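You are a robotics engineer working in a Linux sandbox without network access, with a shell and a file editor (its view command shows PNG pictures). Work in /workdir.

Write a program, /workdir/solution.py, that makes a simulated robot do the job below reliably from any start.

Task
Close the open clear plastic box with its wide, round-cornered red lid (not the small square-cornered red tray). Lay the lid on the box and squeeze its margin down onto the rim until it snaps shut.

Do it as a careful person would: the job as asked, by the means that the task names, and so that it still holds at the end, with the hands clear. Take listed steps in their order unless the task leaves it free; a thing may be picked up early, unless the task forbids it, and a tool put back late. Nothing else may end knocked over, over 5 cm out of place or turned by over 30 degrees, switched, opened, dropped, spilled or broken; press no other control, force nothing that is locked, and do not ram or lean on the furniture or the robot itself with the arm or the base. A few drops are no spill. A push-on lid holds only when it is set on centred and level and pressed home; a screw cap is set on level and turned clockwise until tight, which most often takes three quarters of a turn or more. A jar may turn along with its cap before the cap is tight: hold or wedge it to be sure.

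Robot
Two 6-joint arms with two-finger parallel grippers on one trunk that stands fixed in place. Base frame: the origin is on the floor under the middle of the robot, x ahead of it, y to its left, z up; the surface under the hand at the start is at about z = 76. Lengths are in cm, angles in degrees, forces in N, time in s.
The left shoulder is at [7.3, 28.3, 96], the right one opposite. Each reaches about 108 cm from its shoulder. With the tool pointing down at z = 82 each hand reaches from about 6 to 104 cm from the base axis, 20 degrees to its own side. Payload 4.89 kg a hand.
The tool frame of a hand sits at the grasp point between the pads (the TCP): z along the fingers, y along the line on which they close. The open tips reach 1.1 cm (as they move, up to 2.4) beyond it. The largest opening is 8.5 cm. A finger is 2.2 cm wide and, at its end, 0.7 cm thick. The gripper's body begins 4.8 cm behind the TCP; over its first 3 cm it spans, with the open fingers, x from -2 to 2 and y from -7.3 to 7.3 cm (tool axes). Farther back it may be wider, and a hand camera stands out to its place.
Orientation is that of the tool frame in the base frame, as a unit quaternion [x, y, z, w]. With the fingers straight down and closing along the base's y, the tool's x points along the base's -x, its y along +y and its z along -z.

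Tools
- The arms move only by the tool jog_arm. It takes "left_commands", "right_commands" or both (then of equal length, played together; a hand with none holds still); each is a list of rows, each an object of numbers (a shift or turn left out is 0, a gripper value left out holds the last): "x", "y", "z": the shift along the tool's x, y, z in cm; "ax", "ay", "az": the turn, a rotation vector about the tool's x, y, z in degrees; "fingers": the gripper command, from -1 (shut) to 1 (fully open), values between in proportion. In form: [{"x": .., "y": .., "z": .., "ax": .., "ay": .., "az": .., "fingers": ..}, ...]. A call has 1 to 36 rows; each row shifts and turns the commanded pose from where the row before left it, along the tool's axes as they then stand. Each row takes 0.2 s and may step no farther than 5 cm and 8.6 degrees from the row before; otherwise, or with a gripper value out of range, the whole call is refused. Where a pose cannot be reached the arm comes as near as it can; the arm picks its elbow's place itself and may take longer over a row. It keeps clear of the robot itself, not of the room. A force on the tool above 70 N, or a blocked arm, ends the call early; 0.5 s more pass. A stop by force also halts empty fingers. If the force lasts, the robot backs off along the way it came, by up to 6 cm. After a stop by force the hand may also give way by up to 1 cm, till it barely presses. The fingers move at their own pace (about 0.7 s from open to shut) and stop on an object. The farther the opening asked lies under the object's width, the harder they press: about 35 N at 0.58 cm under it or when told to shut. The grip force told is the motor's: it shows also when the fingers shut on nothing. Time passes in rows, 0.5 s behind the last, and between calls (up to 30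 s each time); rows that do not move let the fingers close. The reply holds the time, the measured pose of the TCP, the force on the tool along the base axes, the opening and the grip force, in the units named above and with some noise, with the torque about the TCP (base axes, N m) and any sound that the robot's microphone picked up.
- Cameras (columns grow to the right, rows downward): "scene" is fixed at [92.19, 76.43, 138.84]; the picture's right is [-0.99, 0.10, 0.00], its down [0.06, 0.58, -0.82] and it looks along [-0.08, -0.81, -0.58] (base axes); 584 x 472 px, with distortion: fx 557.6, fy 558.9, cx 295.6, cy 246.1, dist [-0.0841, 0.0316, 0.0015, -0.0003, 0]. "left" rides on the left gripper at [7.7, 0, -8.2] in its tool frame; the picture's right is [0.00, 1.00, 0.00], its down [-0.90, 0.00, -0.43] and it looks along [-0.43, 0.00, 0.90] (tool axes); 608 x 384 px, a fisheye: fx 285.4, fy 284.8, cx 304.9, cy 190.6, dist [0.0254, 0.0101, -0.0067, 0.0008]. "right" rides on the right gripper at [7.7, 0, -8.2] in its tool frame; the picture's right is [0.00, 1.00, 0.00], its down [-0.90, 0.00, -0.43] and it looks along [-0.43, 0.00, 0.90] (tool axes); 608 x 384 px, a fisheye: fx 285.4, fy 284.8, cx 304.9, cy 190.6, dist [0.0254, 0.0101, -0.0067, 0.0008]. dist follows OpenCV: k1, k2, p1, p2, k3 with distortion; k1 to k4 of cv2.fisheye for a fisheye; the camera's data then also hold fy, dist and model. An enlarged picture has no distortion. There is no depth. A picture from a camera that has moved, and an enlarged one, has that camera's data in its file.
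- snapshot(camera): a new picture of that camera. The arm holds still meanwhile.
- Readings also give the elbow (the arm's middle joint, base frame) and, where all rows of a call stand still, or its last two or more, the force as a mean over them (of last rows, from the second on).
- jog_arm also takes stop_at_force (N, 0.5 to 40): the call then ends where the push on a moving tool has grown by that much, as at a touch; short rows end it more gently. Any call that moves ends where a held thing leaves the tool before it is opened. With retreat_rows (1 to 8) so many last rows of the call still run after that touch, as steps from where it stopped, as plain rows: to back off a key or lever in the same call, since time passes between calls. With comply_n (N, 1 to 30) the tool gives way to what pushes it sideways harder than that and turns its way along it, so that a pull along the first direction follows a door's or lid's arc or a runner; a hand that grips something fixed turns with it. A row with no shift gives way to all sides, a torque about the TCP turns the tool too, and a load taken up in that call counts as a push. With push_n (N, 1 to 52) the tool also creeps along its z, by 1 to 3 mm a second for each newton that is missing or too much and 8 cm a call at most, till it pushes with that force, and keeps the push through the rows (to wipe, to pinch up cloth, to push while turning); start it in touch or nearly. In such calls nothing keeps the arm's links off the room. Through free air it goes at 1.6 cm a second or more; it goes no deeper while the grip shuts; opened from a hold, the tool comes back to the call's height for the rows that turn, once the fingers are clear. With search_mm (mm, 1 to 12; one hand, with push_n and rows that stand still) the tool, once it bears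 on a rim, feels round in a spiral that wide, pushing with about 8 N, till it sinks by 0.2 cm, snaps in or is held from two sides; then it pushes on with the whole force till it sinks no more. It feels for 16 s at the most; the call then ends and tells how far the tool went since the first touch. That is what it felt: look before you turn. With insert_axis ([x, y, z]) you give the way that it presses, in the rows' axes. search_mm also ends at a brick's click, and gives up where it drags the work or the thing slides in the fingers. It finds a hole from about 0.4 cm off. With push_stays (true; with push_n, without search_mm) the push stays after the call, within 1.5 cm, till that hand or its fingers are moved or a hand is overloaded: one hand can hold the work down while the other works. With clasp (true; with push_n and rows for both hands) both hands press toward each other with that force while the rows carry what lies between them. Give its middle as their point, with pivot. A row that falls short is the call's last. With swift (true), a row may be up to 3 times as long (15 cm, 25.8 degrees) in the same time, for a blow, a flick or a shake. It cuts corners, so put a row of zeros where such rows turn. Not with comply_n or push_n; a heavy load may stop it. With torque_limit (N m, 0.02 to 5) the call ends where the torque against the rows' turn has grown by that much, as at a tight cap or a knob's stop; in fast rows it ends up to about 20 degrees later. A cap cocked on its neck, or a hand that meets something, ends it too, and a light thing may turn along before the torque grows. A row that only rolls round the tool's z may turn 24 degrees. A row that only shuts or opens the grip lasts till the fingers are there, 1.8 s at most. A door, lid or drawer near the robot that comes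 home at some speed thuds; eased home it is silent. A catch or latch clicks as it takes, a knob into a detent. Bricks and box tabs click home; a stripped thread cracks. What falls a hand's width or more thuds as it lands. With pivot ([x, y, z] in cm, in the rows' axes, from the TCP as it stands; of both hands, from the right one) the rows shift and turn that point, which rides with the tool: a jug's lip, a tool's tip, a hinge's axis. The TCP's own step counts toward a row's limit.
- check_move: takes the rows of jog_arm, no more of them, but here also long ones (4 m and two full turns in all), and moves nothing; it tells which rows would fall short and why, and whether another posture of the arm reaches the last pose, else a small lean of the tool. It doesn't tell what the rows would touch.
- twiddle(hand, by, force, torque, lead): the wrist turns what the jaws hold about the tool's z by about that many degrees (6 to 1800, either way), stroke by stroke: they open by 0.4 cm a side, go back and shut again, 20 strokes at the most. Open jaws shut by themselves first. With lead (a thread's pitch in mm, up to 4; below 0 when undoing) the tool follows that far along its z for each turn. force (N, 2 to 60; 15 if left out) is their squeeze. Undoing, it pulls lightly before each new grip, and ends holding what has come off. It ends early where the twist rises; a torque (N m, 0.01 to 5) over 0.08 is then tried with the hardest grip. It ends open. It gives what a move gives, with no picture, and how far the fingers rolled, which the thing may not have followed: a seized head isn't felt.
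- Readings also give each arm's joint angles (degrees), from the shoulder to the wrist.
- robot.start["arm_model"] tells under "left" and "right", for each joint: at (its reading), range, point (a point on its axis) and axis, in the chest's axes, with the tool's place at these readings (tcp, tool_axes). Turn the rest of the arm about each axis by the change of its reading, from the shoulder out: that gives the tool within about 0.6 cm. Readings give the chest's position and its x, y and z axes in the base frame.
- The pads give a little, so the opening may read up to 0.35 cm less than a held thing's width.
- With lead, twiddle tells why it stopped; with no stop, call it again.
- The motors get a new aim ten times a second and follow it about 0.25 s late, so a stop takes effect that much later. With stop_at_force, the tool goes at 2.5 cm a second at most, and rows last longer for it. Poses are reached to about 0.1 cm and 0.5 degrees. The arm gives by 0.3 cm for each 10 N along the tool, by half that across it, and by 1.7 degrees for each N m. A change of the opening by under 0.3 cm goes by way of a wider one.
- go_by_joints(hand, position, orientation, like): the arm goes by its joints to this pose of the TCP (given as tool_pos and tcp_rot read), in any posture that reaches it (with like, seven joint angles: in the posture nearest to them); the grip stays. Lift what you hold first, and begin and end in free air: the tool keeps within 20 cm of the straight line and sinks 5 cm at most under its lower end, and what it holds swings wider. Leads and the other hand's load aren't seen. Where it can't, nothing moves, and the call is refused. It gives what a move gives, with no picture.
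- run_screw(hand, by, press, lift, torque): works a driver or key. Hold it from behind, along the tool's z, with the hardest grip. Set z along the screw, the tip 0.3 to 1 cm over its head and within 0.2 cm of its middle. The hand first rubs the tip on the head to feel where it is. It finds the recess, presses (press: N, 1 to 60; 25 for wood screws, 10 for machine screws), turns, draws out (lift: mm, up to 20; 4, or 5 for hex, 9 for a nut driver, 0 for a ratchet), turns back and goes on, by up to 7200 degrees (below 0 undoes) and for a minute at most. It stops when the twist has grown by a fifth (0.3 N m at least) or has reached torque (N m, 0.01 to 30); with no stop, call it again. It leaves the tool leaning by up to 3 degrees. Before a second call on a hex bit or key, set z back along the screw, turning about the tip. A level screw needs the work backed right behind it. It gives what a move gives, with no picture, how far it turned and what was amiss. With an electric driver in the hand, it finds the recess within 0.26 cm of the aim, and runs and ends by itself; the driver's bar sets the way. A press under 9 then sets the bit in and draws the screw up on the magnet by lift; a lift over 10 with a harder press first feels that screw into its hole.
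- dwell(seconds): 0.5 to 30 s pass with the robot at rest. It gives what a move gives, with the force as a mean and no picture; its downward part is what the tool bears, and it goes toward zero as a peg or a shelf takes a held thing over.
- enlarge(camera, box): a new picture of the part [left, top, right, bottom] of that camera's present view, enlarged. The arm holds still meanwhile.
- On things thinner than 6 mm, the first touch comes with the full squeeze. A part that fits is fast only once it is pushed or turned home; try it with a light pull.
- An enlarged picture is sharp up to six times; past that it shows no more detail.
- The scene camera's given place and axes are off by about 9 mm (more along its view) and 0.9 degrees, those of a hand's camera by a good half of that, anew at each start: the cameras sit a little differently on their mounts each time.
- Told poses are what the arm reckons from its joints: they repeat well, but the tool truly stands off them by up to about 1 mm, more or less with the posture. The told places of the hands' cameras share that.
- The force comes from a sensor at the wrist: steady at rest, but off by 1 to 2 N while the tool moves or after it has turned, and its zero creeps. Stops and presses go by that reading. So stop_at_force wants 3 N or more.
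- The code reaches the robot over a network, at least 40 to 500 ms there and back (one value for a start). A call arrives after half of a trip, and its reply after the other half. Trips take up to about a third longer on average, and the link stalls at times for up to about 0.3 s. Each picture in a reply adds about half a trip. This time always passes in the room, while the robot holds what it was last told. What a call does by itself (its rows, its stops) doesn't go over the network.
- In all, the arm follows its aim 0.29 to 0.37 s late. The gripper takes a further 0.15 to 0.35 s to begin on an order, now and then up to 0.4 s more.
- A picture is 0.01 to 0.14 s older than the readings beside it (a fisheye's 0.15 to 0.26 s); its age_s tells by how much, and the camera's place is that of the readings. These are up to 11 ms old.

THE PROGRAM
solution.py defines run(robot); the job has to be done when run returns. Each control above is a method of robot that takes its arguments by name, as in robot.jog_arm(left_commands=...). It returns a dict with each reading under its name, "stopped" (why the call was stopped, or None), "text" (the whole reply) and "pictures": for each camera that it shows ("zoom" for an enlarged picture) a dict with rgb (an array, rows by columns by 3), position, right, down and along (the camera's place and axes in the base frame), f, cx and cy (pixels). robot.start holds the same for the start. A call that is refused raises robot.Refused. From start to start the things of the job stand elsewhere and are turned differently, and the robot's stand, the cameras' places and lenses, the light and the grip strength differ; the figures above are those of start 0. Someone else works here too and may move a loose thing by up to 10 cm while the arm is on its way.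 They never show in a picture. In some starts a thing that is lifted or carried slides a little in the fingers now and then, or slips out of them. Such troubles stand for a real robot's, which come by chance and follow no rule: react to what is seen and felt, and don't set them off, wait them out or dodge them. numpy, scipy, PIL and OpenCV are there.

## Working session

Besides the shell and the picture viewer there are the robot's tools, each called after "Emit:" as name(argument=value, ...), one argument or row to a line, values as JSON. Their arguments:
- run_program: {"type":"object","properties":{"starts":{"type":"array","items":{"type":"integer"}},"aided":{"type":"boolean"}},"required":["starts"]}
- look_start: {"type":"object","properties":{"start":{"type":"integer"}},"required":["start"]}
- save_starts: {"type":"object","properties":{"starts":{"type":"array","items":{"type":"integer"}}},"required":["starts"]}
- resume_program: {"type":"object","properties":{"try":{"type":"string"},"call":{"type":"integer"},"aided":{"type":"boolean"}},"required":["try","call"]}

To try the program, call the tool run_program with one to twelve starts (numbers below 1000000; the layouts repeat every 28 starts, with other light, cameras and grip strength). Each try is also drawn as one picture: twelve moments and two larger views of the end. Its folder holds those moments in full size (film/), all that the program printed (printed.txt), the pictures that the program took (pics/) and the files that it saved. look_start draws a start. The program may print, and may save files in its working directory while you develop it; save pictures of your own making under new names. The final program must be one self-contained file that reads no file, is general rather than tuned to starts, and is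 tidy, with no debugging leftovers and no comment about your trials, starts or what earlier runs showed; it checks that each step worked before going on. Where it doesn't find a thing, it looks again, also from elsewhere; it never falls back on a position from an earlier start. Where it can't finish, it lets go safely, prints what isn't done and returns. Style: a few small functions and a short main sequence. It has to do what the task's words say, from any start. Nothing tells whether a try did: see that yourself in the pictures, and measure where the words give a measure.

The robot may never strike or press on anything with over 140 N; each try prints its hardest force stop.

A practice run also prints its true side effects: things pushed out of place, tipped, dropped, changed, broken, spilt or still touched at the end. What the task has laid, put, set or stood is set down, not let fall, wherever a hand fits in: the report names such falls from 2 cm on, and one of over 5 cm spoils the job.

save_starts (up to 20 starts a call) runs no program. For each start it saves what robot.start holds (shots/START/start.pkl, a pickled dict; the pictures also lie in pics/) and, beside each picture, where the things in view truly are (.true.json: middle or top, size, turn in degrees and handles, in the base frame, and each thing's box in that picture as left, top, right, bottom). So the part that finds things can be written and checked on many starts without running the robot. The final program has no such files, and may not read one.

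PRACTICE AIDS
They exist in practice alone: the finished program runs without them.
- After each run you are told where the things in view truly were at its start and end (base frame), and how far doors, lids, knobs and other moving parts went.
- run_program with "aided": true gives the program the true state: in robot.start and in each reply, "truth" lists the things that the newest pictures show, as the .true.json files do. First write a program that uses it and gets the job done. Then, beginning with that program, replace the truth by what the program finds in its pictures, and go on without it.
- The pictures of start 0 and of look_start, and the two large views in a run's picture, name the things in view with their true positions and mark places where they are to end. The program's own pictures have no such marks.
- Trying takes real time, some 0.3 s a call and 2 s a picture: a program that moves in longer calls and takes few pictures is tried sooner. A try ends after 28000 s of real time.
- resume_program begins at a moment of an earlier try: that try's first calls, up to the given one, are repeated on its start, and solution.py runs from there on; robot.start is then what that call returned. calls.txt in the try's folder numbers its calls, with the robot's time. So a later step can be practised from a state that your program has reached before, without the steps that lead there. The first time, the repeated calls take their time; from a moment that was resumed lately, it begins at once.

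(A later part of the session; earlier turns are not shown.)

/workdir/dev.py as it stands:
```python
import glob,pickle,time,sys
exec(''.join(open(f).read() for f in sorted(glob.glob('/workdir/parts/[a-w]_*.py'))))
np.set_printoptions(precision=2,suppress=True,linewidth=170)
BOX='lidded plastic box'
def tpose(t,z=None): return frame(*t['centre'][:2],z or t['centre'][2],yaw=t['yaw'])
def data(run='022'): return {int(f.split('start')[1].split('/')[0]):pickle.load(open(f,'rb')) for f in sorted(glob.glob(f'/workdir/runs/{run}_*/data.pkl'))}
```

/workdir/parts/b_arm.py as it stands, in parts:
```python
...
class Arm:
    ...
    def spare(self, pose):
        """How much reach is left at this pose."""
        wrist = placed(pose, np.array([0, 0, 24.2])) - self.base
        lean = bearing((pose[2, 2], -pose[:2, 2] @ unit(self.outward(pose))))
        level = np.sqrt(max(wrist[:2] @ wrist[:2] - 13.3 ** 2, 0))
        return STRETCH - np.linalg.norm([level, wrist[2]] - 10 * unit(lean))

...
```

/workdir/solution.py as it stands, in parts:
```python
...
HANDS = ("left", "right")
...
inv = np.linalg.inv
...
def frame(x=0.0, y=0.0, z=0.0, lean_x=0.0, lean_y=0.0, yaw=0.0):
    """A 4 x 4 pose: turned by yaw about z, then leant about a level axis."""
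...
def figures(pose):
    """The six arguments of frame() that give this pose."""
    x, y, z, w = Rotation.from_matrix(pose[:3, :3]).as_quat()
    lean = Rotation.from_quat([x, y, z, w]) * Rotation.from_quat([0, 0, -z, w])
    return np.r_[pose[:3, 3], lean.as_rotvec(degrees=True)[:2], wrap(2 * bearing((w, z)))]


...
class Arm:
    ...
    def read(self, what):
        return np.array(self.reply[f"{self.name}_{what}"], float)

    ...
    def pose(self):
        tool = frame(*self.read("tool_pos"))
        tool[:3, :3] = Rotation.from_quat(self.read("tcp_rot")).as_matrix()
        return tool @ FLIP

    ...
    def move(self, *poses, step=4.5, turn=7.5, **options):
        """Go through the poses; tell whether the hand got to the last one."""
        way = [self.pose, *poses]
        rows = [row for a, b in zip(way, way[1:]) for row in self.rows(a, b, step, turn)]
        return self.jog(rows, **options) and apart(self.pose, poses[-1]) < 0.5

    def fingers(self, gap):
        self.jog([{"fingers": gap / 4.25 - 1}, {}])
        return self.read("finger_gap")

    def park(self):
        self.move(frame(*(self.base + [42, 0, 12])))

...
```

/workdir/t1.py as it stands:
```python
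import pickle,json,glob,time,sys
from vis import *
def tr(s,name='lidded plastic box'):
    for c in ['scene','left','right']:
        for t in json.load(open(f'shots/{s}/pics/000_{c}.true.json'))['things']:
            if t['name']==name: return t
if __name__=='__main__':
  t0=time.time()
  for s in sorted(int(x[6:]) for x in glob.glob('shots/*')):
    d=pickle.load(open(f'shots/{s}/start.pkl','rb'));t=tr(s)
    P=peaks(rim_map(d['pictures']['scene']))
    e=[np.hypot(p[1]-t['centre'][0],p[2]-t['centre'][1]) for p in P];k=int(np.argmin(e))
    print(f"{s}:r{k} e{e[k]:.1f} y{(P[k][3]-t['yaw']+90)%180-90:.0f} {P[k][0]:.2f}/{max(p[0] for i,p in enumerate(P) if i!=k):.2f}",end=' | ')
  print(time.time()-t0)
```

View /workdir/start0/pics/000_scene.png

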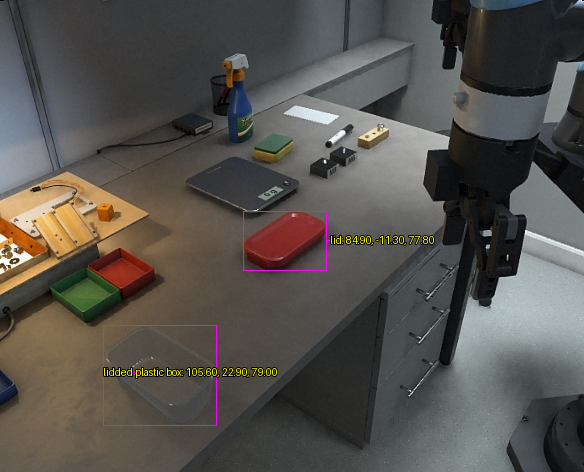

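```bash
cd /workdir && ls runs | head -40 | tr '\n' ' '; ls runs/003*/ ; for r in 001 002 003 004 005 006 007 008 009 010; do for d in runs/${r}_*; do echo "== $d"; head -c 500 $d/printed.txt; echo; break; done; done; python3 - <<'E'
import pickle
d=pickle.load(open('shots/0/start.pkl','rb'));print(d['arm_model']['left']['range'],d['arm_model']['left']['at'])
E
```

```text
003_start0 004_start3 005_start3 006_start0 007_start3 008_start3 009_start3 010_start3 011_start0 012_start0 013_start0 014_start1 014_start10 014_start2 014_start3 014_start4 014_start5 014_start6 014_start7 014_start8 014_start9 015_start3 015_start5 015_start9 016_start3 017_start7 018_start3 018_start4 021_start0 021_start15 022_start1 022_start11 022_start14 022_start15 022_start26 022_start3 022_start39 022_start49 022_start7 022_start9 calls.txt
film
film.png
pics
printed.txt
solution.py
== runs/001_*

== runs/002_*

== runs/003_start0
[{'name': 'lidded plastic box', 'centre': [105.6, 22.9, 79.0], 'size': [16.2, 9.0, 6.1], 'yaw': 138.0, 'tilt': 0, 'foot_top_z': [76.0, 82.1]}, {'name': 'lid', 'centre': [84.9, -11.3, 77.8], 'size': [17.0, 9.8, 1.7], 'yaw': -135.0, 'tilt': 0, 'foot_top_z': [77.0, 78.7]}, {'name': 'brass hex nut', 'centre': [72.8, -40.3, 78.5], 'size': [1.5, 1.3, 0.6], 'yaw': -133.0, 'tilt': 0, 'foot_top_z': [78.2, 78.8]}]
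time: 2.8
left_tool_pos: [69.85, 34.43, 105.27]
left_tcp_rot: [0.0, 1.0, 0.0, 0.0]
left_forc
== runs/004_start3
STOP stopped in row 12 (right hand): the force on the tool changed by as much as was asked; the commanded pose now lies on the row's line, as far along as the tool got
probe 7.1 [84.92, -11.31, 80.7] F [-0.1, 0.1, 0.1] gap 0.0 15.5 ["stopped in row 12 (right hand): the force on the tool changed by as much as was asked; the commanded pose now lies on the row's line, as far along as the tool got"] [('lidded', [84.1, 6.2, 79.0], 51.0, 0), ('lid', [84.9, -11.3, 77.8], -135.0, 0)]
STOP stopped in row
== runs/005_start3
pre [('lidded', [84.1, 6.2, 79.0], 51.0, 0), ('lid', [84.9, -11.3, 77.8], -135.0, 0)]
grip 11.3 [78.25, -17.9, 78.47] F [-0.2, -1.5, -0.4] gap 7.03 0.1 [] [('lidded', [84.1, 6.2, 79.0], 51.0, 0), ('lid', [84.9, -11.3, 77.8], -135.0, 0)]
grip 13.5 [78.25, -17.9, 78.47] F [0.0, -1.6, -0.7] gap 6.05 0.1 [] [('lidded', [84.1, 6.2, 79.0], 51.0, 0), ('lid', [84.9, -11.3, 77.8], -135.0, 0)]
grip 15.7 [78.25, -17.9, 78.47] F [0.1, -1.5, -0.9] gap 5.52 0.0 [] [('lidded', [84.1, 6.2, 79.0], 51.0, 0), ('li
== runs/006_start0
grip 5.6 [78.21, -17.97, 78.37] F [-1.3, 1.5, -2.8] gap 6.04 0.1 [] [('lidded', [105.6, 22.9, 79.0], 138.0, 0), ('lid', [84.9, -11.3, 77.8], -135.0, 0)]
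grip 7.6 [78.21, -17.97, 78.37] F [-1.6, 1.8, -2.6] gap 5.02 34.8 [] [('lidded', [105.6, 22.9, 79.0], 138.0, 0), ('lid', [84.9, -11.3, 77.8], -135.0, 0)]
lift 8.7 [78.21, -17.95, 79.39] F [-1.5, 2.1, -3.5] gap 5.02 34.7 [] [('lidded', [105.6, 22.9, 79.0], 138.0, 0), ('lid', [84.9, -11.3, 78.8], -135.0, 0)]
lift 9.9 [78.27, -17.93, 81.03] F [-1.8
== runs/007_start3
lift 12.2 [78.29, -17.86, 85.19] F [-0.1, -1.5, -0.4] gap 0.0 20.2 ['stopped in row 8 (right hand): the held thing left the tool; the commanded pose is now the measured one'] [('lidded', [84.1, 6.2, 79.0], 51.0, 0), ('lid', [85.0, -11.2, 77.8], -135.0, 0)]
lift 25.2 [78.33, -17.81, 85.45] F [0.1, -1.5, -0.8] gap 5.01 24.6 [] [('lidded', [84.1, 6.2, 79.0], 51.0, 0), ('lid', [84.9, -11.2, 84.8], -135.0, 0)]
over 28.9 [78.26, -9.95, 85.59] F [0.3, -2.2, -0.8] gap 0.0 19.8 ['stopped in row 8 (right 
== runs/008_start3
[{'name': 'lidded plastic box', 'centre': [85.8, 7.3, 79.0], 'size': [16.2, 9.0, 6.1], 'yaw': 52.0, 'tilt': 0, 'foot_top_z': [76.0, 82.1]}, {'name': 'lid', 'centre': [85.8, 7.3, 82.1], 'size': [17.0, 9.8, 1.7], 'yaw': -128.0, 'tilt': 0, 'foot_top_z': [81.2, 82.9]}] dict_keys(['stopped', 'text', 'time', 'left_tool_pos', 'left_tcp_rot', 'left_force', 'left_mean force', 'left_wrist_torque', 'left_finger_gap', 'left_gripper_force', 'left_joint angles', 'left_elbow', 'right_tool_pos', 'right_tcp_rot'
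== runs/009_start3
PULL 69.9 [78.19, -1.08, 83.74] F [-0.1, -0.2, -0.3] gap 5.01 24.9 [] [('lidded', [84.1, 6.2, 79.0], 51.0, 0), ('lid', [84.1, 6.2, 83.1], -129.0, 1)]
touch 84.3 [86.21, 1.93, 85.3] F [0.3, -0.4, 1.0] gap 0.0 14.9 ['stopped in row 12 (right hand): the force on the tool changed by as much as was asked; the commanded pose now '] [('lidded', [84.1, 6.2, 79.0], 51.0, 0), ('lid', [84.1, 6.2, 82.1], -129.0, 0)]
push 86.4 [86.24, 1.92, 85.1] F [-0.7, -0.5, 7.2] gap 0.0 19.7 [] [('lidded', [84.1, 6.2, 79
== runs/010_start3
push 67.4 [82.18, 3.84, 84.42] F [0.2, 0.2, -0.1] gap 7.87 0.0 [] [([84.1, 6.2, 79.0], 51.0, 0), ([84.1, 6.2, 82.1], -129.0, 0)]
push 69.0 [82.18, 3.86, 84.33] F [0.0, 0.2, -0.2] gap 7.87 0.0 [] [([84.1, 6.2, 79.0], 51.0, 0), ([84.1, 6.2, 82.1], -129.0, 0)]
push 70.7 [82.18, 3.86, 84.34] F [0.1, 0.2, 0.2] gap 7.87 0.1 [] [([84.1, 6.2, 79.0], 51.0, 0), ([84.1, 6.2, 82.1], -129.0, 0)]
push 72.3 [82.18, 3.85, 84.26] F [-0.1, 0.3, 0.8] gap 7.92 0.2 [] [([84.1, 6.2, 79.0], 51.0, 0), ([84.1, 6.1, 82.1
[[-170.0, 170.0], [-95.0, 112.0], [0.0, 0.0], [2.0, 164.0], [-66.0, 273.0], [-170.0, 170.0], [-175.0, 175.0]] [-5.23, 19.61, 0.0, 80.03, 99.62, 90.02, -5.22]head: cannot open 'runs/001_*/printed.txt' for reading: No such file or directory
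head: cannot open 'runs/002_*/printed.txt' for reading: No such file or directory
```

```bash
cd /workdir && for r in 004_start3 011_start0 012_start0 013_start0 016_start3 017_start7 018_start3; do echo "== $r"; sed -n '/^def run/,$p' runs/$r/solution.py | cut -c1-170 | head -26; done; cut -c1-75 runs/004_start3/printed.txt | grep -v STOP | head -24
```

```text
== 004_start3
def run(robot):
    a=Arm(robot);h='right'
    c=np.array([84.9,-11.3,0]);u=unit(45);v=unit(135)
    R=frame(-Z,-u)
    a.move(h,c+Z*83,R,fingers=-1)
    for off in [0*u,-8*u,-12*u]:
        a.move(h,c+off+Z*82,R)
        r=a.move(h,c+off+Z*77.8,R,step=0.15,stop_at_force=4);brief(r,h,'probe')
        a.move(h,c+off+Z*82,R)
    grip(a,h,8.5)
    g=c-u*(8.5+1.1-0.2)
    a.move(h,g+Z*82,R)
    a.move(h,g+Z*78.5,R)
    brief(robot.snapshot(camera=h),h,'pre')
    for gap in [7,6,5.5,0]:
        brief(grip(a,h,gap),h,'grip')
    brief(robot.snapshot(camera=h),h,'gripped')
    zoom(robot,g+Z*78,8)
    a.move(h,g+Z*88,R)
    brief(robot.snapshot(camera=h),h,'lifted')
    zoom(robot,g+Z*88+u*6)
    b=np.array([84.1,6.2,0]);ub=unit(51);Rb=frame(-Z,-ub)
    a.move(h,b-ub*9.6+Z*88,Rb,step=3)
    brief(robot.snapshot(camera=h),h,'over')
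    zoom(robot,b+Z*84)
== 011_start0
def run(robot):
    a=Arm(robot);h='left'
    t=truth(robot.start,'lidded plastic box');b=np.array([*t['centre'][:2],0]);y=t['yaw']-180
    def tool(y,tilt):
        u=unit(y);return frame(-Z*np.cos(np.radians(tilt))+u*np.sin(np.radians(tilt)),-u)
    def pose(b,y,tilt,z):
        R=tool(y,tilt);return b-unit(y)*3-unit(y+90)*4.2+Z*z,R
    brief(a.move(h,*pose(b,y,35,90),fingers=-0.1),h,'above')
    robot.snapshot(camera=h)
    robot.enlarge(camera=h,box=[150,80,454,384])
    brief(a.move(h,*pose(b,y,35,82)),h,'down')
    brief(grip(a,h,0),h,'grip')
    robot.snapshot(camera=h)
    brief(a.move(h,*pose(b-unit(45)*8,y+20,35,82),step=1,turn=2),h,'slide')
    brief(a.move(h,*pose(b-unit(45)*16,y+45,35,82),step=1,turn=2),h,'slide')
    brief(grip(a,h,3),h,'open')
    brief(a.move(h,*pose(b-unit(45)*16,y+45,35,92)),h,'up')
    robot.snapshot(camera=h)
== 012_start0
def run(robot):
    a=Arm(robot);h='left'
    t=truth(robot.start,'lidded plastic box');b=np.array([*t['centre'][:2],0]);y=t['yaw']-180
    def tool(y,tilt):
        u=unit(y);return frame(-Z*np.cos(np.radians(tilt))+u*np.sin(np.radians(tilt)),-u)
    def pose(b,y,tilt,z):
        R=tool(y,tilt);return b-unit(y)*3-unit(y+90)*4.2+Z*z,R
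    a.move(h,*pose(b,y,35,90),fingers=-0.1)
    for z in [85,84,83.5,83,82.5,82]:
        brief(a.move(h,*pose(b,y,35,z),stop_at_force=3),h,'down')
        robot.snapshot(camera=h)
        if a.r['stopped']: break
    zoom(robot,b+Z*80,12)
== 013_start0
def run(robot):
    a=Arm(robot);h='left'
    t=truth(robot.start,'lidded plastic box');b=np.array([*t['centre'][:2],0]);y=t['yaw']-180
    def tool(y,tilt):
        u=unit(y);return frame(-Z*np.cos(np.radians(tilt))+u*np.sin(np.radians(tilt)),-u)
    def pose(b,y,tilt,z):
        R=tool(y,tilt);return b-unit(y)*3-unit(y+90)*4.2+Z*z,R
    brief(a.move(h,*pose(b,y,35,90),fingers=-0.1),h,'above')
    robot.snapshot(camera=h)
    robot.enlarge(camera=h,box=[150,80,454,384])
    brief(a.move(h,*pose(b,y,35,86.5)),h,'down')
    for i in range(2): a.r=robot.dwell(seconds=0.5);brief(a.r,h,'wait')
    t=truth(a.r,'lidded plastic box');b=np.array([*t['centre'][:2],0]);y=t['yaw']-180
    a.move(h,*pose(b,y,35,90))
    brief(a.move(h,*pose(b,y,35,82)),h,'down')
    brief(grip(a,h,0),h,'grip')
    brief(a.move(h,*pose(b-unit(45)*8,y+20,35,82),step=1,turn=2),h,'slide')
    brief(a.move(h,*pose(b-unit(45)*16,y+45,35,82),step=1,turn=2),h,'slide')
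    brief(grip(a,h,3),h,'open')
    brief(a.move(h,*pose(b-unit(45)*16,y+45,35,92)),h,'up')
== 016_start3
def run(robot):
    a=Arm(robot);h='right';f=open('log.txt','w')
    def log(tag,name):
        t=truth(a.r,name);p,R=a.pose(h)
        print(tag,a.r['time'],'z',p[2],'gap',a.r[h+'_finger_gap'],np.round(R.inv().apply(t['centre']-p),1),t['yaw'],t['tilt'],'LOST' if a.r['stopped'] else '',file=f,flus
    for k in range(3):
        c,u,v=lidp(robot,h)
        R=frame(-Z,-u);g=c-u*9.3+Z*78.45
        a.move(h,g+Z*7,R,fingers=1);a.move(h,g,R,step=1)
        for gap in [6,0]: grip(a,h,gap)
        log('grip','lid')
        a.move(h,g+Z*7,R,step=1.5);log('  up','lid')
        for i in range(4):
            if a.r[h+'_finger_gap']<4.5: break
            a.r=robot.dwell(seconds=3);log('  still','lid')
        for i in range(8):
            if a.r[h+'_finger_gap']<4.5: break
            a.move(h,g+Z*7-u*3*(i+1),R,step=1.5);log('  go','lid')
        else:
            a.move(h,g-u*24,R,step=1.5);grip(a,h,8.5)
        up(a,h,90)
    B='lidded plastic box'
    c,u,v=lidp(robot,h,B);R=frame(-Z,-u);g=c-v*4.2+Z*82.5
    a.move(h,g+Z*7,R,fingers=0);a.move(h,g,R,step=1);grip(a,h,0);log('grip',B)
    a.move(h,g+Z*7,R,step=1.5);log('  up',B)
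    for i in range(12):
== 017_start7
def run(robot):
    a=Arm(robot);h='right';f=open('log.txt','w')
    def log(tag,name):
        t=truth(a.r,name);p,R=a.pose(h)
        print(tag,a.r['time'],'z',p[2],'gap',a.r[h+'_finger_gap'],a.r[h+'_gripper_force'],np.round(R.inv().apply(t['centre']-p),1),t['yaw'],t['tilt'],'LOST' if a.r['stopp
    for cmd in [0,4.7,4.85]:
        c,u,v=lidp(robot,h)
        R=frame(-Z,-u);g=c-u*9.3+Z*78.45
        a.move(h,g+Z*7,R,fingers=1);a.move(h,g,R,step=1)
        for gap in [6,cmd]: grip(a,h,gap)
        log('grip','lid')
        for P in [Z*7,Z*7-u*20,Z*7,Z*7-u*20,Z*7,Z*1,Z*10,Z*1]:
            a.move(h,g+P,R,step=4.5)
            if a.r[h+'_finger_gap']<4.5: break
        log('  end','lid')
        if a.r[h+'_finger_gap']>4.5:
            a.move(h,g,R,step=1.5);grip(a,h,8.5)
        up(a,h,90)
== 018_start3
def run(robot):
    a=Arm(robot);h='left';f=open('log.txt','w')
    last=[None]
    def log(tag,name):
        t=truth(a.r,name);p,R=a.pose(h);rel=R.inv().apply(t['centre']-p)
        if tag=='grip' or np.abs(rel-last[0]).max()>.2:
            print(tag,a.r['time'],'z',p[2],'gap',a.r[h+'_finger_gap'],np.round(rel,1),t['yaw'],t['tilt'],'LOST' if a.r['stopped'] else '',file=f,flush=True);last[0]=rel
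    B='lidded plastic box'
    for k in range(4):
        c,u,v=lidp(robot,h,B);R=frame(-Z,-u);g=c+v*4.2+Z*82.9
        a.move(h,g+Z*7,R,fingers=0);a.move(h,g,R,step=1);grip(a,h,0);log('grip',B)
        a.move(h,g+Z*4,R,step=1.5);log('  up',B)
        for i in range(8):
            a.move(h,g+Z*4+unit(0)*6*(i%2==0),R,step=1.5);log('  go',B)
            if a.r['stopped']: break
        else: a.move(h,g,R,step=.5,stop_at_force=3);grip(a,h,4)
        up(a,h,90)
probe 7.1 [84.92, -11.31, 80.7] F [-0.1, 0.1, 0.1] gap 0.0 15.5 ["stopped i
probe 12.7 [79.26, -16.96, 81.06] F [-0.1, 0.3, 0.9] gap 0.0 18.6 ["stopped
probe 21.6 [76.45, -19.74, 78.39] F [-0.5, -0.1, 0.9] gap 0.0 18.6 ["stoppe
Traceback (most recent call last):
  File "solution.py", line 62, in run
    brief(robot.snapshot(camera=h),h,'pre')
    ~~~~~^^^^^^^^^^^^^^^^^^^^^^^^^^^^^^^^^^
  File "solution.py", line 35, in brief
    print(tag,r['time'],r[h+'_tool_pos'],'F',r[h+'_force'],'gap',r[h+'_fing
              ~^^^^^^^^
KeyError: 'time'
```

```bash
cd /workdir && sed -n '/^def run/,$p' runs/015_start3/solution.py | cut -c1-150 | head -16; cat > parts/x_grips.py <<'E'
def run(robot):
    arms={h:Arm(robot,h) for h in HANDS};a=arms['left'];f=open('log.txt','w')
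    arms['right'].park()
    T={t['name']:t for t in robot.start['truth']}
    def lid():
        for t in a.reply['truth']: T[t['name']]=t
        return frame(*T['lid']['centre'],yaw=T['lid']['yaw']+180)
    def log(tag):
        l=lid();print(tag,'gap',a.read('finger_gap'),a.read('gripper_force'),'z',a.pose[2,3],'lid z',l[2,3],T['lid']['tilt'],np.round(figures(inv(l)@a.pose),1),str(a.reply['stopped'])[:50],file=f,flush=True)
    up=lambda p,h: frame(z=h)@p
    for lean,gap in ((0,6.3),(0,6.8),(-15,6.4)):
        g=lid()@frame(0,0,.45,0,lean)@frame(0,0,1.9)
        a.fingers(5.2);a.move(up(g,6),up(g,1));a.move(up(g,-1),step=.15,stop_at_force=4);log('touch')
        g=up(a.pose,.0);a.fingers(gap);log('opened');a.move(up(g,1.5),step=.5);log('lifted');a.move(g,step=.5);a.fingers(5);a.move(up(g,5))
    for lean in (0,-20):
        g=lid()@frame(0,4.3,.45,0,lean)@frame(0,0,2.35)
        a.fingers(2.5);a.move(up(g,6),up(g,1));a.move(up(g,-1),step=.15,stop_at_force=4);log('touch m')
        g=up(a.pose,.08);a.move(g);a.fingers(0);log('shut');a.move(up(g,1.5),step=.5);log('lifted');a.move(up(g,3),step=.5);log('lifted');a.move(g,step=.5);a.fingers(3);a.move(up(g,5))
    g=lid()@frame(0,0,.45,0,-15)@frame(0,0,1.9)
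    a.fingers(5.2);a.move(up(g,6),up(g,1));a.move(up(g,-1),step=.15,stop_at_force=4);log('touch d')
    h=inv(lid())@up(a.pose,-.1)
    for m in (frame(3),frame(-3),frame(0,3),frame(0,-3,yaw=20)):
        a.move(lid()@m@h,step=.5,turn=3);log('drag')
    a.move(up(a.pose,6))
E
cat parts/[a-w]_*.py parts/x_grips.py > solution.py
```

```text
def run(robot):
    a=Arm(robot);h='right';f=open('log.txt','w')
    def log(tag):
        t=truth(a.r,'lid');p,R=a.pose(h)
        print(tag,a.r['time'],'z',p[2],'gap',a.r[h+'_finger_gap'],a.r[h+'_gripper_force'],'rel',np.round(R.inv().apply(t['centre']-p),1),t['yaw'],t['t
    for k in range(4):
        c,u,v=lidp(robot,h)
        if MODE=='tab': R=frame(-Z,-u);g=c-u*9.3+Z*78.45;gaps=[8.5,6,0]
        else: R=frame(-Z,v);g=c-u*7.9+Z*80.7;gaps=[4,2,0]
        a.move(h,g+Z*7,R,fingers=gaps[0]/4.25-1)
        c2,u,v=lidp(robot,h)
        if np.linalg.norm(c2-c)>.3: print('MOVED',c,c2,file=f);continue
        a.move(h,g,R,step=1)
        for gap in gaps[1:]: grip(a,h,gap)
        log('grip')
        for P in [g+Z*2,g+Z*7,g+Z*7-u*10,g+Z*7-u*20,g+Z*7-u*10,g+Z*7,g+Z*7-u*20,g+Z*7,g+Z*.1]:
```

Emit:
run_program(
  starts=[30],
  aided=true,
)

```text
start 30: the program ran to its end; ended at 104 s after 53 calls; force stops 0; side effects: none; picture: runs/032_start30/film.png
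truly, at the start (base frame, cm): lidded plastic box middle [95.8, 31.2, 79.0], turned 42.0 degrees; brass hex nut middle [69.3, -29.7, 78.5], turned -133.0 degrees; lid middle [81.3, -0.7, 77.8], turned -135.0 degrees; M8 thread gauge middle [69.3, -29.7, 77.7], turned -133.0 degrees; flat digital scale tare button middle [79.1, -21.8, 77.9], slid to -0.0 (shut 0.0, open 0.2); M6 thread gauge middle [63.6, -35.3, 77.7], turned -136.0 degrees; thin hex bolt middle [56.1, -42.9, 77.8], turned -135.0 degrees
truly, at the end (base frame, cm): lidded plastic box middle [95.8, 31.2, 79.0], turned 42.0 degrees; lid middle [82.6, -5.9, 77.8], turned -116.0 degrees; flat digital scale tare button middle [79.1, -21.8, 77.9], slid to -0.0 (shut 0.0, open 0.2); flat digital scale middle [89.1, -24.0, 76.9], turned -135.0 degrees; brass hex nut middle [69.3, -29.7, 78.5], turned -133.0 degrees; M8 thread gauge middle [69.3, -29.7, 77.7], turned -133.0 degrees; thick hex bolt middle [51.4, -47.6, 78.2], turned -135.0 degrees; thin hex bolt middle [56.1, -42.9, 77.8], turned -135.0 degrees; beech bolt stand middle [53.7, -45.2, 77.2], turned -135.0 degrees; red reject tray middle [111.9, 6.7, 77.4], turned -135.0 degrees; small orange block middle [115.5, -4.9, 83.3], turned -107.0 degrees; marker pen middle [62.2, -48.1, 76.9], turned -127.0 degrees; M6 thread gauge middle [63.6, -35.3, 77.7], turned -136.0 degrees; bench sponge middle [80.6, -41.0, 77.6]; green pass tray middle [117.3, 12.1, 77.4], turned -135.0 degrees; orange loom wire middle [125.4, -15.5, 83.6]
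truly, parts that move: flat digital scale tare button slides from 0 (shut) to 2 (open) mm: -0 at the start, -0 to -0 on the way, -0 at the end
```

```bash
cd /workdir && cat runs/032*/log.txt
```

```text
touch gap 5.24 0.2 z 80.37 lid z 77.8 0 [ 0.   0.   2.6  0.1 -0.   0. ] stopped in row 8 (left hand): the force on the too
opened gap 6.31 0.0 z 80.45 lid z 77.9 1 [ 0.   0.2  2.5  0.2 -0.1  0. ] None
lifted gap 6.31 0.0 z 81.73 lid z 77.8 0 [-0.   0.1  3.9  0.1 -0.1  0. ] None
touch gap 5.24 0.0 z 80.36 lid z 77.8 0 [-0.   0.1  2.6 -0.1  0.   0. ] stopped in row 9 (left hand): the force on the too
opened gap 6.89 0.0 z 80.36 lid z 77.8 0 [-0.   0.6  2.6 -0.1  0.   0. ] None
lifted gap 6.89 0.1 z 81.81 lid z 77.8 0 [-0.   0.6  4.  -0.1  0.   0. ] None
touch gap 5.28 0.1 z 80.58 lid z 77.8 0 [ -0.5   0.    2.8   0.1 -14.8   0.1] stopped in row 7 (left hand): the force on the too
opened gap 6.45 0.1 z 80.56 lid z 77.9 0 [ -0.5   0.    2.7   0.1 -14.8   0.1] None
lifted gap 6.45 0.0 z 82.11 lid z 79.5 0 [ -0.5   0.    2.6  -0.  -14.8   0.1] None
touch m gap 2.49 0.1 z 80.69 lid z 77.8 0 [ 0.   4.3  2.9  0.   0.1 -0.1] stopped in row 10 (left hand): the force on the to
shut gap 1.21 25.2 z 80.76 lid z 77.8 0 [ 0.1  4.3  3.   0.   0.1 -0.1] None
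lifted gap 1.21 25.6 z 82.28 lid z 79.3 0 [ 0.1  4.3  3.   0.   0.1 -0.1] None
lifted gap 1.21 26.1 z 83.76 lid z 80.8 0 [ 0.1  4.3  3.   0.   0.1 -0.1] None
touch m gap 2.49 0.0 z 80.93 lid z 77.8 0 [ -0.8   4.3   3.1   0.  -20.1   0. ] stopped in row 7 (left hand): the force on the too
shut gap 1.21 25.6 z 81.01 lid z 77.8 0 [ -0.9   4.3   3.2   0.  -20.1   0. ] None
lifted gap 1.21 25.6 z 82.47 lid z 79.3 0 [ -0.8   4.3   3.2  -0.  -19.9  -0. ] None
lifted gap 1.21 25.8 z 84.04 lid z 80.8 0 [ -0.9   4.3   3.2  -0.  -19.9  -0. ] None
touch d gap 5.19 0.4 z 80.6 lid z 77.8 0 [ -0.5  -0.    2.8  -0.  -15.3   0. ] stopped in row 6 (left hand): the force on the too
drag gap 5.19 0.5 z 80.57 lid z 77.8 0 [  0.4   0.1   2.8  -0.  -15.2  -0.1] None
drag gap 5.19 0.6 z 80.57 lid z 77.8 0 [  0.3   0.1   2.8   0.1 -15.4   0. ] None
drag gap 5.24 0.4 z 80.55 lid z 77.8 0 [  0.2   0.3   2.8  -0.  -15.3   0. ] None
drag gap 5.24 1.1 z 80.55 lid z 77.8 0 [ -0.1  -0.2   2.8   1.6 -15.3   5.7] None
```

```bash
cd /workdir && grep -n "^MODE" runs/015_start3/solution.py; for s in 3 5 9; do echo == $s; cut -c1-110 runs/015_start$s/log.txt | head -16; done
```

```text
64:MODE='margin'
== 3
grip 11.9 z 80.8 gap 1.2 24.7 rel [0.  7.9 3.1] -135.0 0 
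  go 13.3 z 82.65 gap 1.2 24.7 rel [0.1 7.9 3. ] -135.0 1 
  go 15.2 z 87.74 gap 0.0 15.0 rel [-0.4  7.6  9.9] -132.0 0 
  go 16.2 z 87.67 gap 0.0 20.3 rel [-0.3  7.6  9.9] -132.0 0 LOST
grip 30.5 z 80.74 gap 1.2 24.2 rel [-0.1  7.8  3. ] -132.0 0 
  go 31.9 z 82.66 gap 1.2 24.8 rel [-0.   7.8  2.9] -132.0 1 
  go 33.8 z 87.67 gap 1.2 25.2 rel [-0.1  7.9  3. ] -132.0 0 
  go 36.2 z 87.74 gap 0.0 20.1 rel [ 0.4 11.2 10. ] -131.0 0 LOST
grip 50.2 z 80.75 gap 1.2 24.8 rel [-0.   7.9  2.9] -131.0 0 
  go 51.7 z 82.68 gap 1.2 24.8 rel [-0.1  7.9  2.9] -131.0 0 
  go 53.5 z 87.69 gap 0.0 20.1 rel [0.1 7.7 9.9] -131.0 0 
  go 54.6 z 87.67 gap 0.0 20.2 rel [0.1 7.8 9.9] -131.0 0 LOST
grip 69.1 z 80.72 gap 1.2 24.6 rel [-0.2  7.9  2.9] -132.0 0 
  go 70.5 z 82.64 gap 1.2 24.8 rel [-0.1  7.9  2.9] -131.0 1 
  go 72.3 z 87.69 gap 1.2 24.7 rel [-0.2  7.9  2.9] -131.0 1 
  go 74.8 z 87.65 gap 1.2 24.8 rel [-0.2  7.8  2.8] -131.0 1 
== 5
grip 10.6 z 80.71 gap 1.21 41.8 rel [0.1 7.9 2.9] -135.0 0 
  go 11.8 z 82.7 gap 0.0 23.3 rel [0.1 8.  4.9] -135.0 0 
  go 12.7 z 82.61 gap 0.0 33.6 rel [0.2 8.  4.8] -135.0 0 LOST
grip 25.2 z 80.72 gap 1.21 42.1 rel [0.  7.9 2.9] -135.0 0 
  go 26.4 z 82.61 gap 1.21 41.6 rel [0.  7.9 2.9] -135.0 1 
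  go 27.9 z 87.74 gap 1.21 41.9 rel [-0.   7.9  2.8] -135.0 0 
  go 30.1 z 87.67 gap 1.21 42.1 rel [-0.   7.9  2.8] -135.0 0 
  go 32.3 z 87.65 gap 1.21 42.0 rel [-0.   7.9  2.9] -135.0 0 
  go 34.5 z 87.82 gap 1.21 42.0 rel [-0.   7.8  2.9] -135.0 0 
  go 36.7 z 87.7 gap 1.21 42.4 rel [-0.   7.9  2.9] -135.0 0 
  go 38.7 z 87.65 gap 0.0 33.2 rel [ 0.1 14.1  9.8] -137.0 0 LOST
grip 51.1 z 80.73 gap 1.21 41.7 rel [-0.1  7.9  3. ] -137.0 0 
  go 52.3 z 82.61 gap 1.21 41.8 rel [-0.1  7.9  2.9] -137.0 1 
  go 53.9 z 87.72 gap 1.21 41.5 rel [-0.1  7.9  2.9] -137.0 1 
  go 56.0 z 87.74 gap 1.21 41.8 rel [-0.1  7.8  2.9] -137.0 1 
  go 58.2 z 87.61 gap 1.21 42.5 rel [-0.1  7.9  2.9] -137.0 0 
== 9
grip 11.7 z 80.99 gap 0.0 23.0 rel [0.  8.  3.2] -135.0 0 
  go 12.9 z 81.45 gap 0.0 24.7 rel [0.1 7.8 3.6] -135.0 0 LOST
grip 25.8 z 80.67 gap 1.19 33.3 rel [0.  7.9 2.9] -135.0 0 
  go 27.0 z 82.69 gap 1.19 32.8 rel [0.1 7.9 2.8] -135.0 0 
  go 28.7 z 87.75 gap 1.19 33.3 rel [0.  7.9 2.8] -135.0 0 
  go 31.1 z 87.66 gap 0.0 26.3 rel [ 0.1 14.1  9.9] -136.0 0 LOST
grip 43.8 z 80.71 gap 1.19 33.0 rel [-0.1  7.9  2.9] -136.0 0 
  go 45.0 z 82.65 gap 1.19 32.5 rel [-0.1  7.9  2.9] -136.0 1 
  go 46.7 z 87.69 gap 1.19 32.3 rel [-0.1  7.9  2.9] -136.0 0 
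  go 48.9 z 87.74 gap 1.19 32.8 rel [-0.2  7.9  2.9] -136.0 1 
  go 51.0 z 87.7 gap 0.0 26.7 rel [-0.3 11.7  9.9] -135.0 0 LOST
grip 64.0 z 80.74 gap 1.19 32.5 rel [-0.   7.9  2.9] -135.0 0 
  go 65.2 z 82.67 gap 1.19 32.2 rel [-0.1  7.9  2.9] -135.0 0 
  go 66.9 z 87.74 gap 1.19 32.6 rel [0.  7.9 2.9] -135.0 0 
  go 69.1 z 87.7 gap 1.19 32.9 rel [-0.   7.9  2.9] -135.0 0 
  go 71.4 z 87.66 gap 1.19 32.8 rel [-0.1  7.9  3. ] -135.0 0 
```

```bash
cd /workdir && python3 - <<'E'
import glob,re
for run in('014','015'):
  for f in sorted(glob.glob(f'runs/{run}_*/log.txt')):
    out=[];t0=None
    for l in open(f):
        w=l.split()
        if w[0]=='grip':
            if t0 is not None: out.append(f'ok{t-t0:.0f}')
            t0=t=float(w[1])
        elif w[0]=='go' and t0 is not None:
            t=float(w[1]);gap=float(w[w.index('gap')+1])
            if gap<.5 or 'LOST' in l: out.append(f'LOST{t-t0:.0f}');t0=None
        elif w[0]=='MOVED': out.append(l.strip())
    if t0 is not None: out.append(f'ok{t-t0:.0f}')
    print(f[5:-8],*out)
E
ls runs/014_start3; head -c 600 runs/014_start3/printed.txt; grep -c lost runs/03[01]*/log.txt;  wc -l runs/03[01]*/log.txt
```

```text
014_start1 ok20
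014_start10
014_start2 LOST7 LOST12 ok20
014_start3 LOST4 LOST4 LOST7 LOST4
014_start4 LOST16 LOST11 LOST5 ok20
014_start5 LOST12 ok20
014_start6 LOST5 ok19
014_start7 ok21
014_start8 ok21
014_start9 LOST10 LOST8 LOST16 LOST6
015_start3 LOST3 LOST6 LOST3 ok23
015_start5 LOST1 LOST14 ok20
015_start9 LOST1 LOST5 LOST7 LOST10
calls.txt
film
film.png
log.txt
pics
printed.txt
solution.py
runs/030_start23/log.txt:0
runs/030_start30/log.txt:1
runs/030_start32/log.txt:1
runs/030_start33/log.txt:0
runs/031_start32/log.txt:0
runs/031_start33/log.txt:3
   18 runs/030_start23/log.txt
   25 runs/030_start30/log.txt
   26 runs/030_start32/log.txt
   48 runs/030_start33/log.txt
   10 runs/031_start32/log.txt
   13 runs/031_start33/log.txt
  140 total
```

```bash
cd /workdir
cat > t7.py <<'E'
from dev import *
from t1 import tr
class R: pass
r=R();r.start=pickle.load(open('shots/0/start.pkl','rb'))
A={h:Arm(r,h) for h in HANDS}
def grip(x,y,yaw,lean): return frame(x,y,.45+1.1*np.sin(np.radians(abs(lean))),yaw=yaw)@frame(lean_y=-lean)@frame(z=2.35)
for s in range(28):
    b=tr(s);l=tr(s,'lid') or tr(s+28,'lid')
    if l is None: continue
    B=tpose(b,82.1);L=tpose(l,77.85);out=[]
    for h,a in A.items():
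      for name,spots in(('mid',[(0,y,w) for y in(4.3,-4.3) for w in(0,180)]),('off',[(x,y,w) for x in(3,-3) for y in(4.3,-4.3) for w in(0,180)]),('end',[(x,0,w) for x in(7.8,-7.8) for w in(90,-90)])):
        def least(f):
            for lean in range(0,60,3):
                if any(f(grip(*p,lean)) for p in spots): return lean
            return '-'
        fb=lambda g:max(a.spare(frame(z=3)@B@frame(yaw=k)@g) for k in(0,180))>0
        fl=lambda g:a.spare(frame(z=3)@L@g)>0
        out.append(f"{name} {least(fl)}/{least(fb)}/{least(lambda g:fl(g) and fb(g))}")
    print(s,*out,sep=' | ')
E
python3 t7.py
```

```text
0 | mid 12/27/45 | off 6/21/36 | end 9/24/24 | mid 0/-/- | off 0/-/- | end 0/-/-
1 | mid 12/12/12 | off 6/6/6 | end 9/0/9 | mid 0/33/33 | off 0/24/24 | end 0/45/45
2 | mid 0/0/0 | off 0/0/0 | end 0/0/0 | mid 0/-/- | off 0/-/- | end 0/-/-
3 | mid 12/0/12 | off 6/0/6 | end 9/0/9 | mid 0/3/3 | off 0/0/0 | end 0/0/0
4 | mid 0/0/0 | off 0/0/0 | end 0/0/0 | mid 0/24/24 | off 0/15/15 | end 0/21/21
5 | mid 0/0/0 | off 0/0/0 | end 0/0/0 | mid 0/-/- | off 0/45/45 | end 0/33/33
6 | mid 0/18/18 | off 0/12/12 | end 0/12/12 | mid 0/-/- | off 0/-/- | end 0/-/-
7 | mid 0/27/27 | off 0/21/21 | end 0/15/15 | mid 0/-/- | off 0/-/- | end 0/-/-
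8 | mid 0/0/0 | off 0/0/0 | end 0/0/0 | mid 0/-/- | off 0/-/- | end 0/-/-
9 | mid 0/-/- | off 0/-/- | end 9/30/30 | mid 0/24/24 | off 0/18/18 | end 0/24/24
11 | mid 0/33/33 | off 0/27/27 | end 0/30/30 | mid 0/-/- | off 0/-/- | end 0/-/-
12 | mid 0/21/21 | off 0/12/12 | end 0/18/18 | mid 0/-/- | off 0/-/- | end 0/-/-
13 | mid 0/-/- | off 0/-/- | end 0/18/18 | mid 0/-/- | off 0/-/- | end 0/-/-
14 | mid 0/30/30 | off 0/24/24 | end 0/-/- | mid 0/-/- | off 0/-/- | end 0/-/-
15 | mid 0/30/30 | off 0/24/24 | end 0/27/27 | mid 0/-/- | off 0/-/- | end 0/-/-
16 | mid 0/15/15 | off 0/9/9 | end 0/9/9 | mid 0/-/- | off 0/-/- | end 0/-/-
17 | mid 0/18/18 | off 0/12/12 | end 0/9/9 | mid 0/-/- | off 0/-/- | end 0/-/-
18 | mid 0/27/27 | off 0/21/21 | end 0/36/36 | mid 0/-/- | off 0/-/- | end 0/-/-
19 | mid 0/15/15 | off 0/9/9 | end 0/6/6 | mid 0/-/- | off 0/-/- | end 0/36/36
20 | mid 0/30/30 | off 0/24/24 | end 0/15/15 | mid 0/-/- | off 0/-/- | end 0/-/-
21 | mid 0/15/- | off 0/9/- | end 9/9/15 | mid 0/21/21 | off 0/15/15 | end 0/12/12
22 | mid 0/15/15 | off 0/9/9 | end 0/3/6 | mid 0/-/- | off 0/-/- | end 0/27/27
23 | mid 0/3/3 | off 0/0/0 | end 0/0/0 | mid 0/-/- | off 0/-/- | end 0/24/24
24 | mid 21/12/21 | off 15/6/15 | end 12/9/12 | mid 0/-/- | off 0/57/57 | end 0/-/-
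25 | mid 0/21/21 | off 0/15/15 | end 0/21/21 | mid 0/-/- | off 0/-/- | end 0/-/-
26 | mid 39/0/39 | off 30/0/30 | end 27/0/27 | mid 0/18/18 | off 0/12/12 | end 0/15/15
27 | mid 0/18/18 | off 0/9/9 | end 0/9/9 | mid 0/-/- | off 0/-/- | end 0/-/-
```

```bash
cd /workdir && grep -E "^(push|touch)" runs/009_start3/printed.txt | sed -E 's/gap.*lid., /L /' | cut -c1-110 | head -14; sed -n '/^def run/,$p' runs/010_start3/solution.py | cut -c1-150 | head; cat > t8.py <<'E'
from t7 import *
print()
for s in range(28):
    B=tpose(tr(s),82.1);o=[]
    for phis,xs in(((0,),(0,)),((0,27,-27),(0,)),((0,27,-27),(0,2,-2))):
        o.append(next((lean for lean in range(0,66,3) for a in A.values() for k in(0,180) for x in xs for p in phis if a.spare(frame(z=1)@B@grip(x,0,k+p,lean)@frame(z=-1.2))>0),'-'))
    print(s,o,end='  ')
E
python3 t8.py | tail -1
```

```text
touch 84.3 [86.21, 1.93, 85.3] F [0.3, -0.4, 1.0] L [84.1, 6.2, 82.1], -129.0, 0)]
push 86.4 [86.24, 1.92, 85.1] F [-0.7, -0.5, 7.2] L [84.1, 6.2, 82.0], -129.0, 2)]
touch 114.4 [86.26, 1.91, 85.28] F [-0.2, 0.0, 1.2] L [84.3, 6.3, 82.1], -130.0, 0)]
push 116.5 [86.29, 1.87, 85.25] F [0.8, -0.3, 14.9] L [84.3, 6.3, 82.1], -130.0, 1)]
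touch 144.5 [86.24, 2.1, 85.28] F [-0.1, -0.5, 0.6] L [84.2, 6.3, 82.1], -130.0, 0)]
push 146.6 [86.25, 1.98, 85.25] F [1.6, -0.2, 20.9] L [84.2, 6.3, 82.1], -130.0, 1)]
touch 174.5 [86.17, 2.26, 85.28] F [0.1, 0.4, 0.9] L [84.0, 6.4, 82.1], -129.0, 0)]
push 176.6 [86.2, 2.18, 85.26] F [2.3, 0.1, 29.1] L [84.1, 6.3, 82.1], -129.0, 1)]
touch 204.1 [86.17, 2.01, 85.28] F [-0.1, -0.2, 1.0] L [84.1, 6.3, 82.1], -129.0, 0)]
push 206.1 [86.25, 1.95, 85.23] F [0.3, -3.4, 37.5] L [84.2, 6.2, 82.1], -129.0, 1)]
touch 235.5 [86.27, 2.08, 85.3] F [0.1, -0.6, 0.8] L [84.2, 6.3, 82.1], -129.0, 0)]
push 237.5 [86.46, 1.92, 85.2] F [1.5, -3.1, 45.6] L [84.4, 6.1, 82.2], -129.0, 2)]
def run(robot):
    a=Arm(robot);h='right'
    a.r=robot.dwell(seconds=0.5)
    b,ub,vb=lidp(robot,h);Rb=frame(-Z,-ub);off=-3*ub
    grip(a,h,7.9)
    for k in range(2):
        a.move(h,b+off+Z*87,Rb)
        a.move(h,b+off+Z*84.5,Rb)
        for i in range(16):
            a.r=robot.jog_arm(**{h+'_commands':[{'z':0.08},{},{}]});brief(a.r,h,'push')
0 [36, 30, 24]  1 [15, 15, 12]  2 [3, 3, 0]  3 [0, 0, 0]  4 [0, 0, 0]  5 [0, 0, 0]  6 [24, 21, 18]  7 ['-', 27, 24]  8 [6, 6, 3]  9 [33, 27, 24]  10 [24, 18, 15]  11 ['-', 36, 30]  12 [24, 24, 18]  13 ['-', 45, 42]  14 [33, 33, 27]  15 [42, 33, 27]  16 [24, 18, 15]  17 [27, 21, 18]  18 [33, 30, 27]  19 [24, 18, 15]  20 ['-', 27, 24]  21 [36, 21, 18]  22 [18, 18, 12]  23 [6, 6, 0]  24 ['-', 18, 15]  25 [27, 24, 21]  26 [0, 0, 0]  27 [21, 18, 15]  
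```

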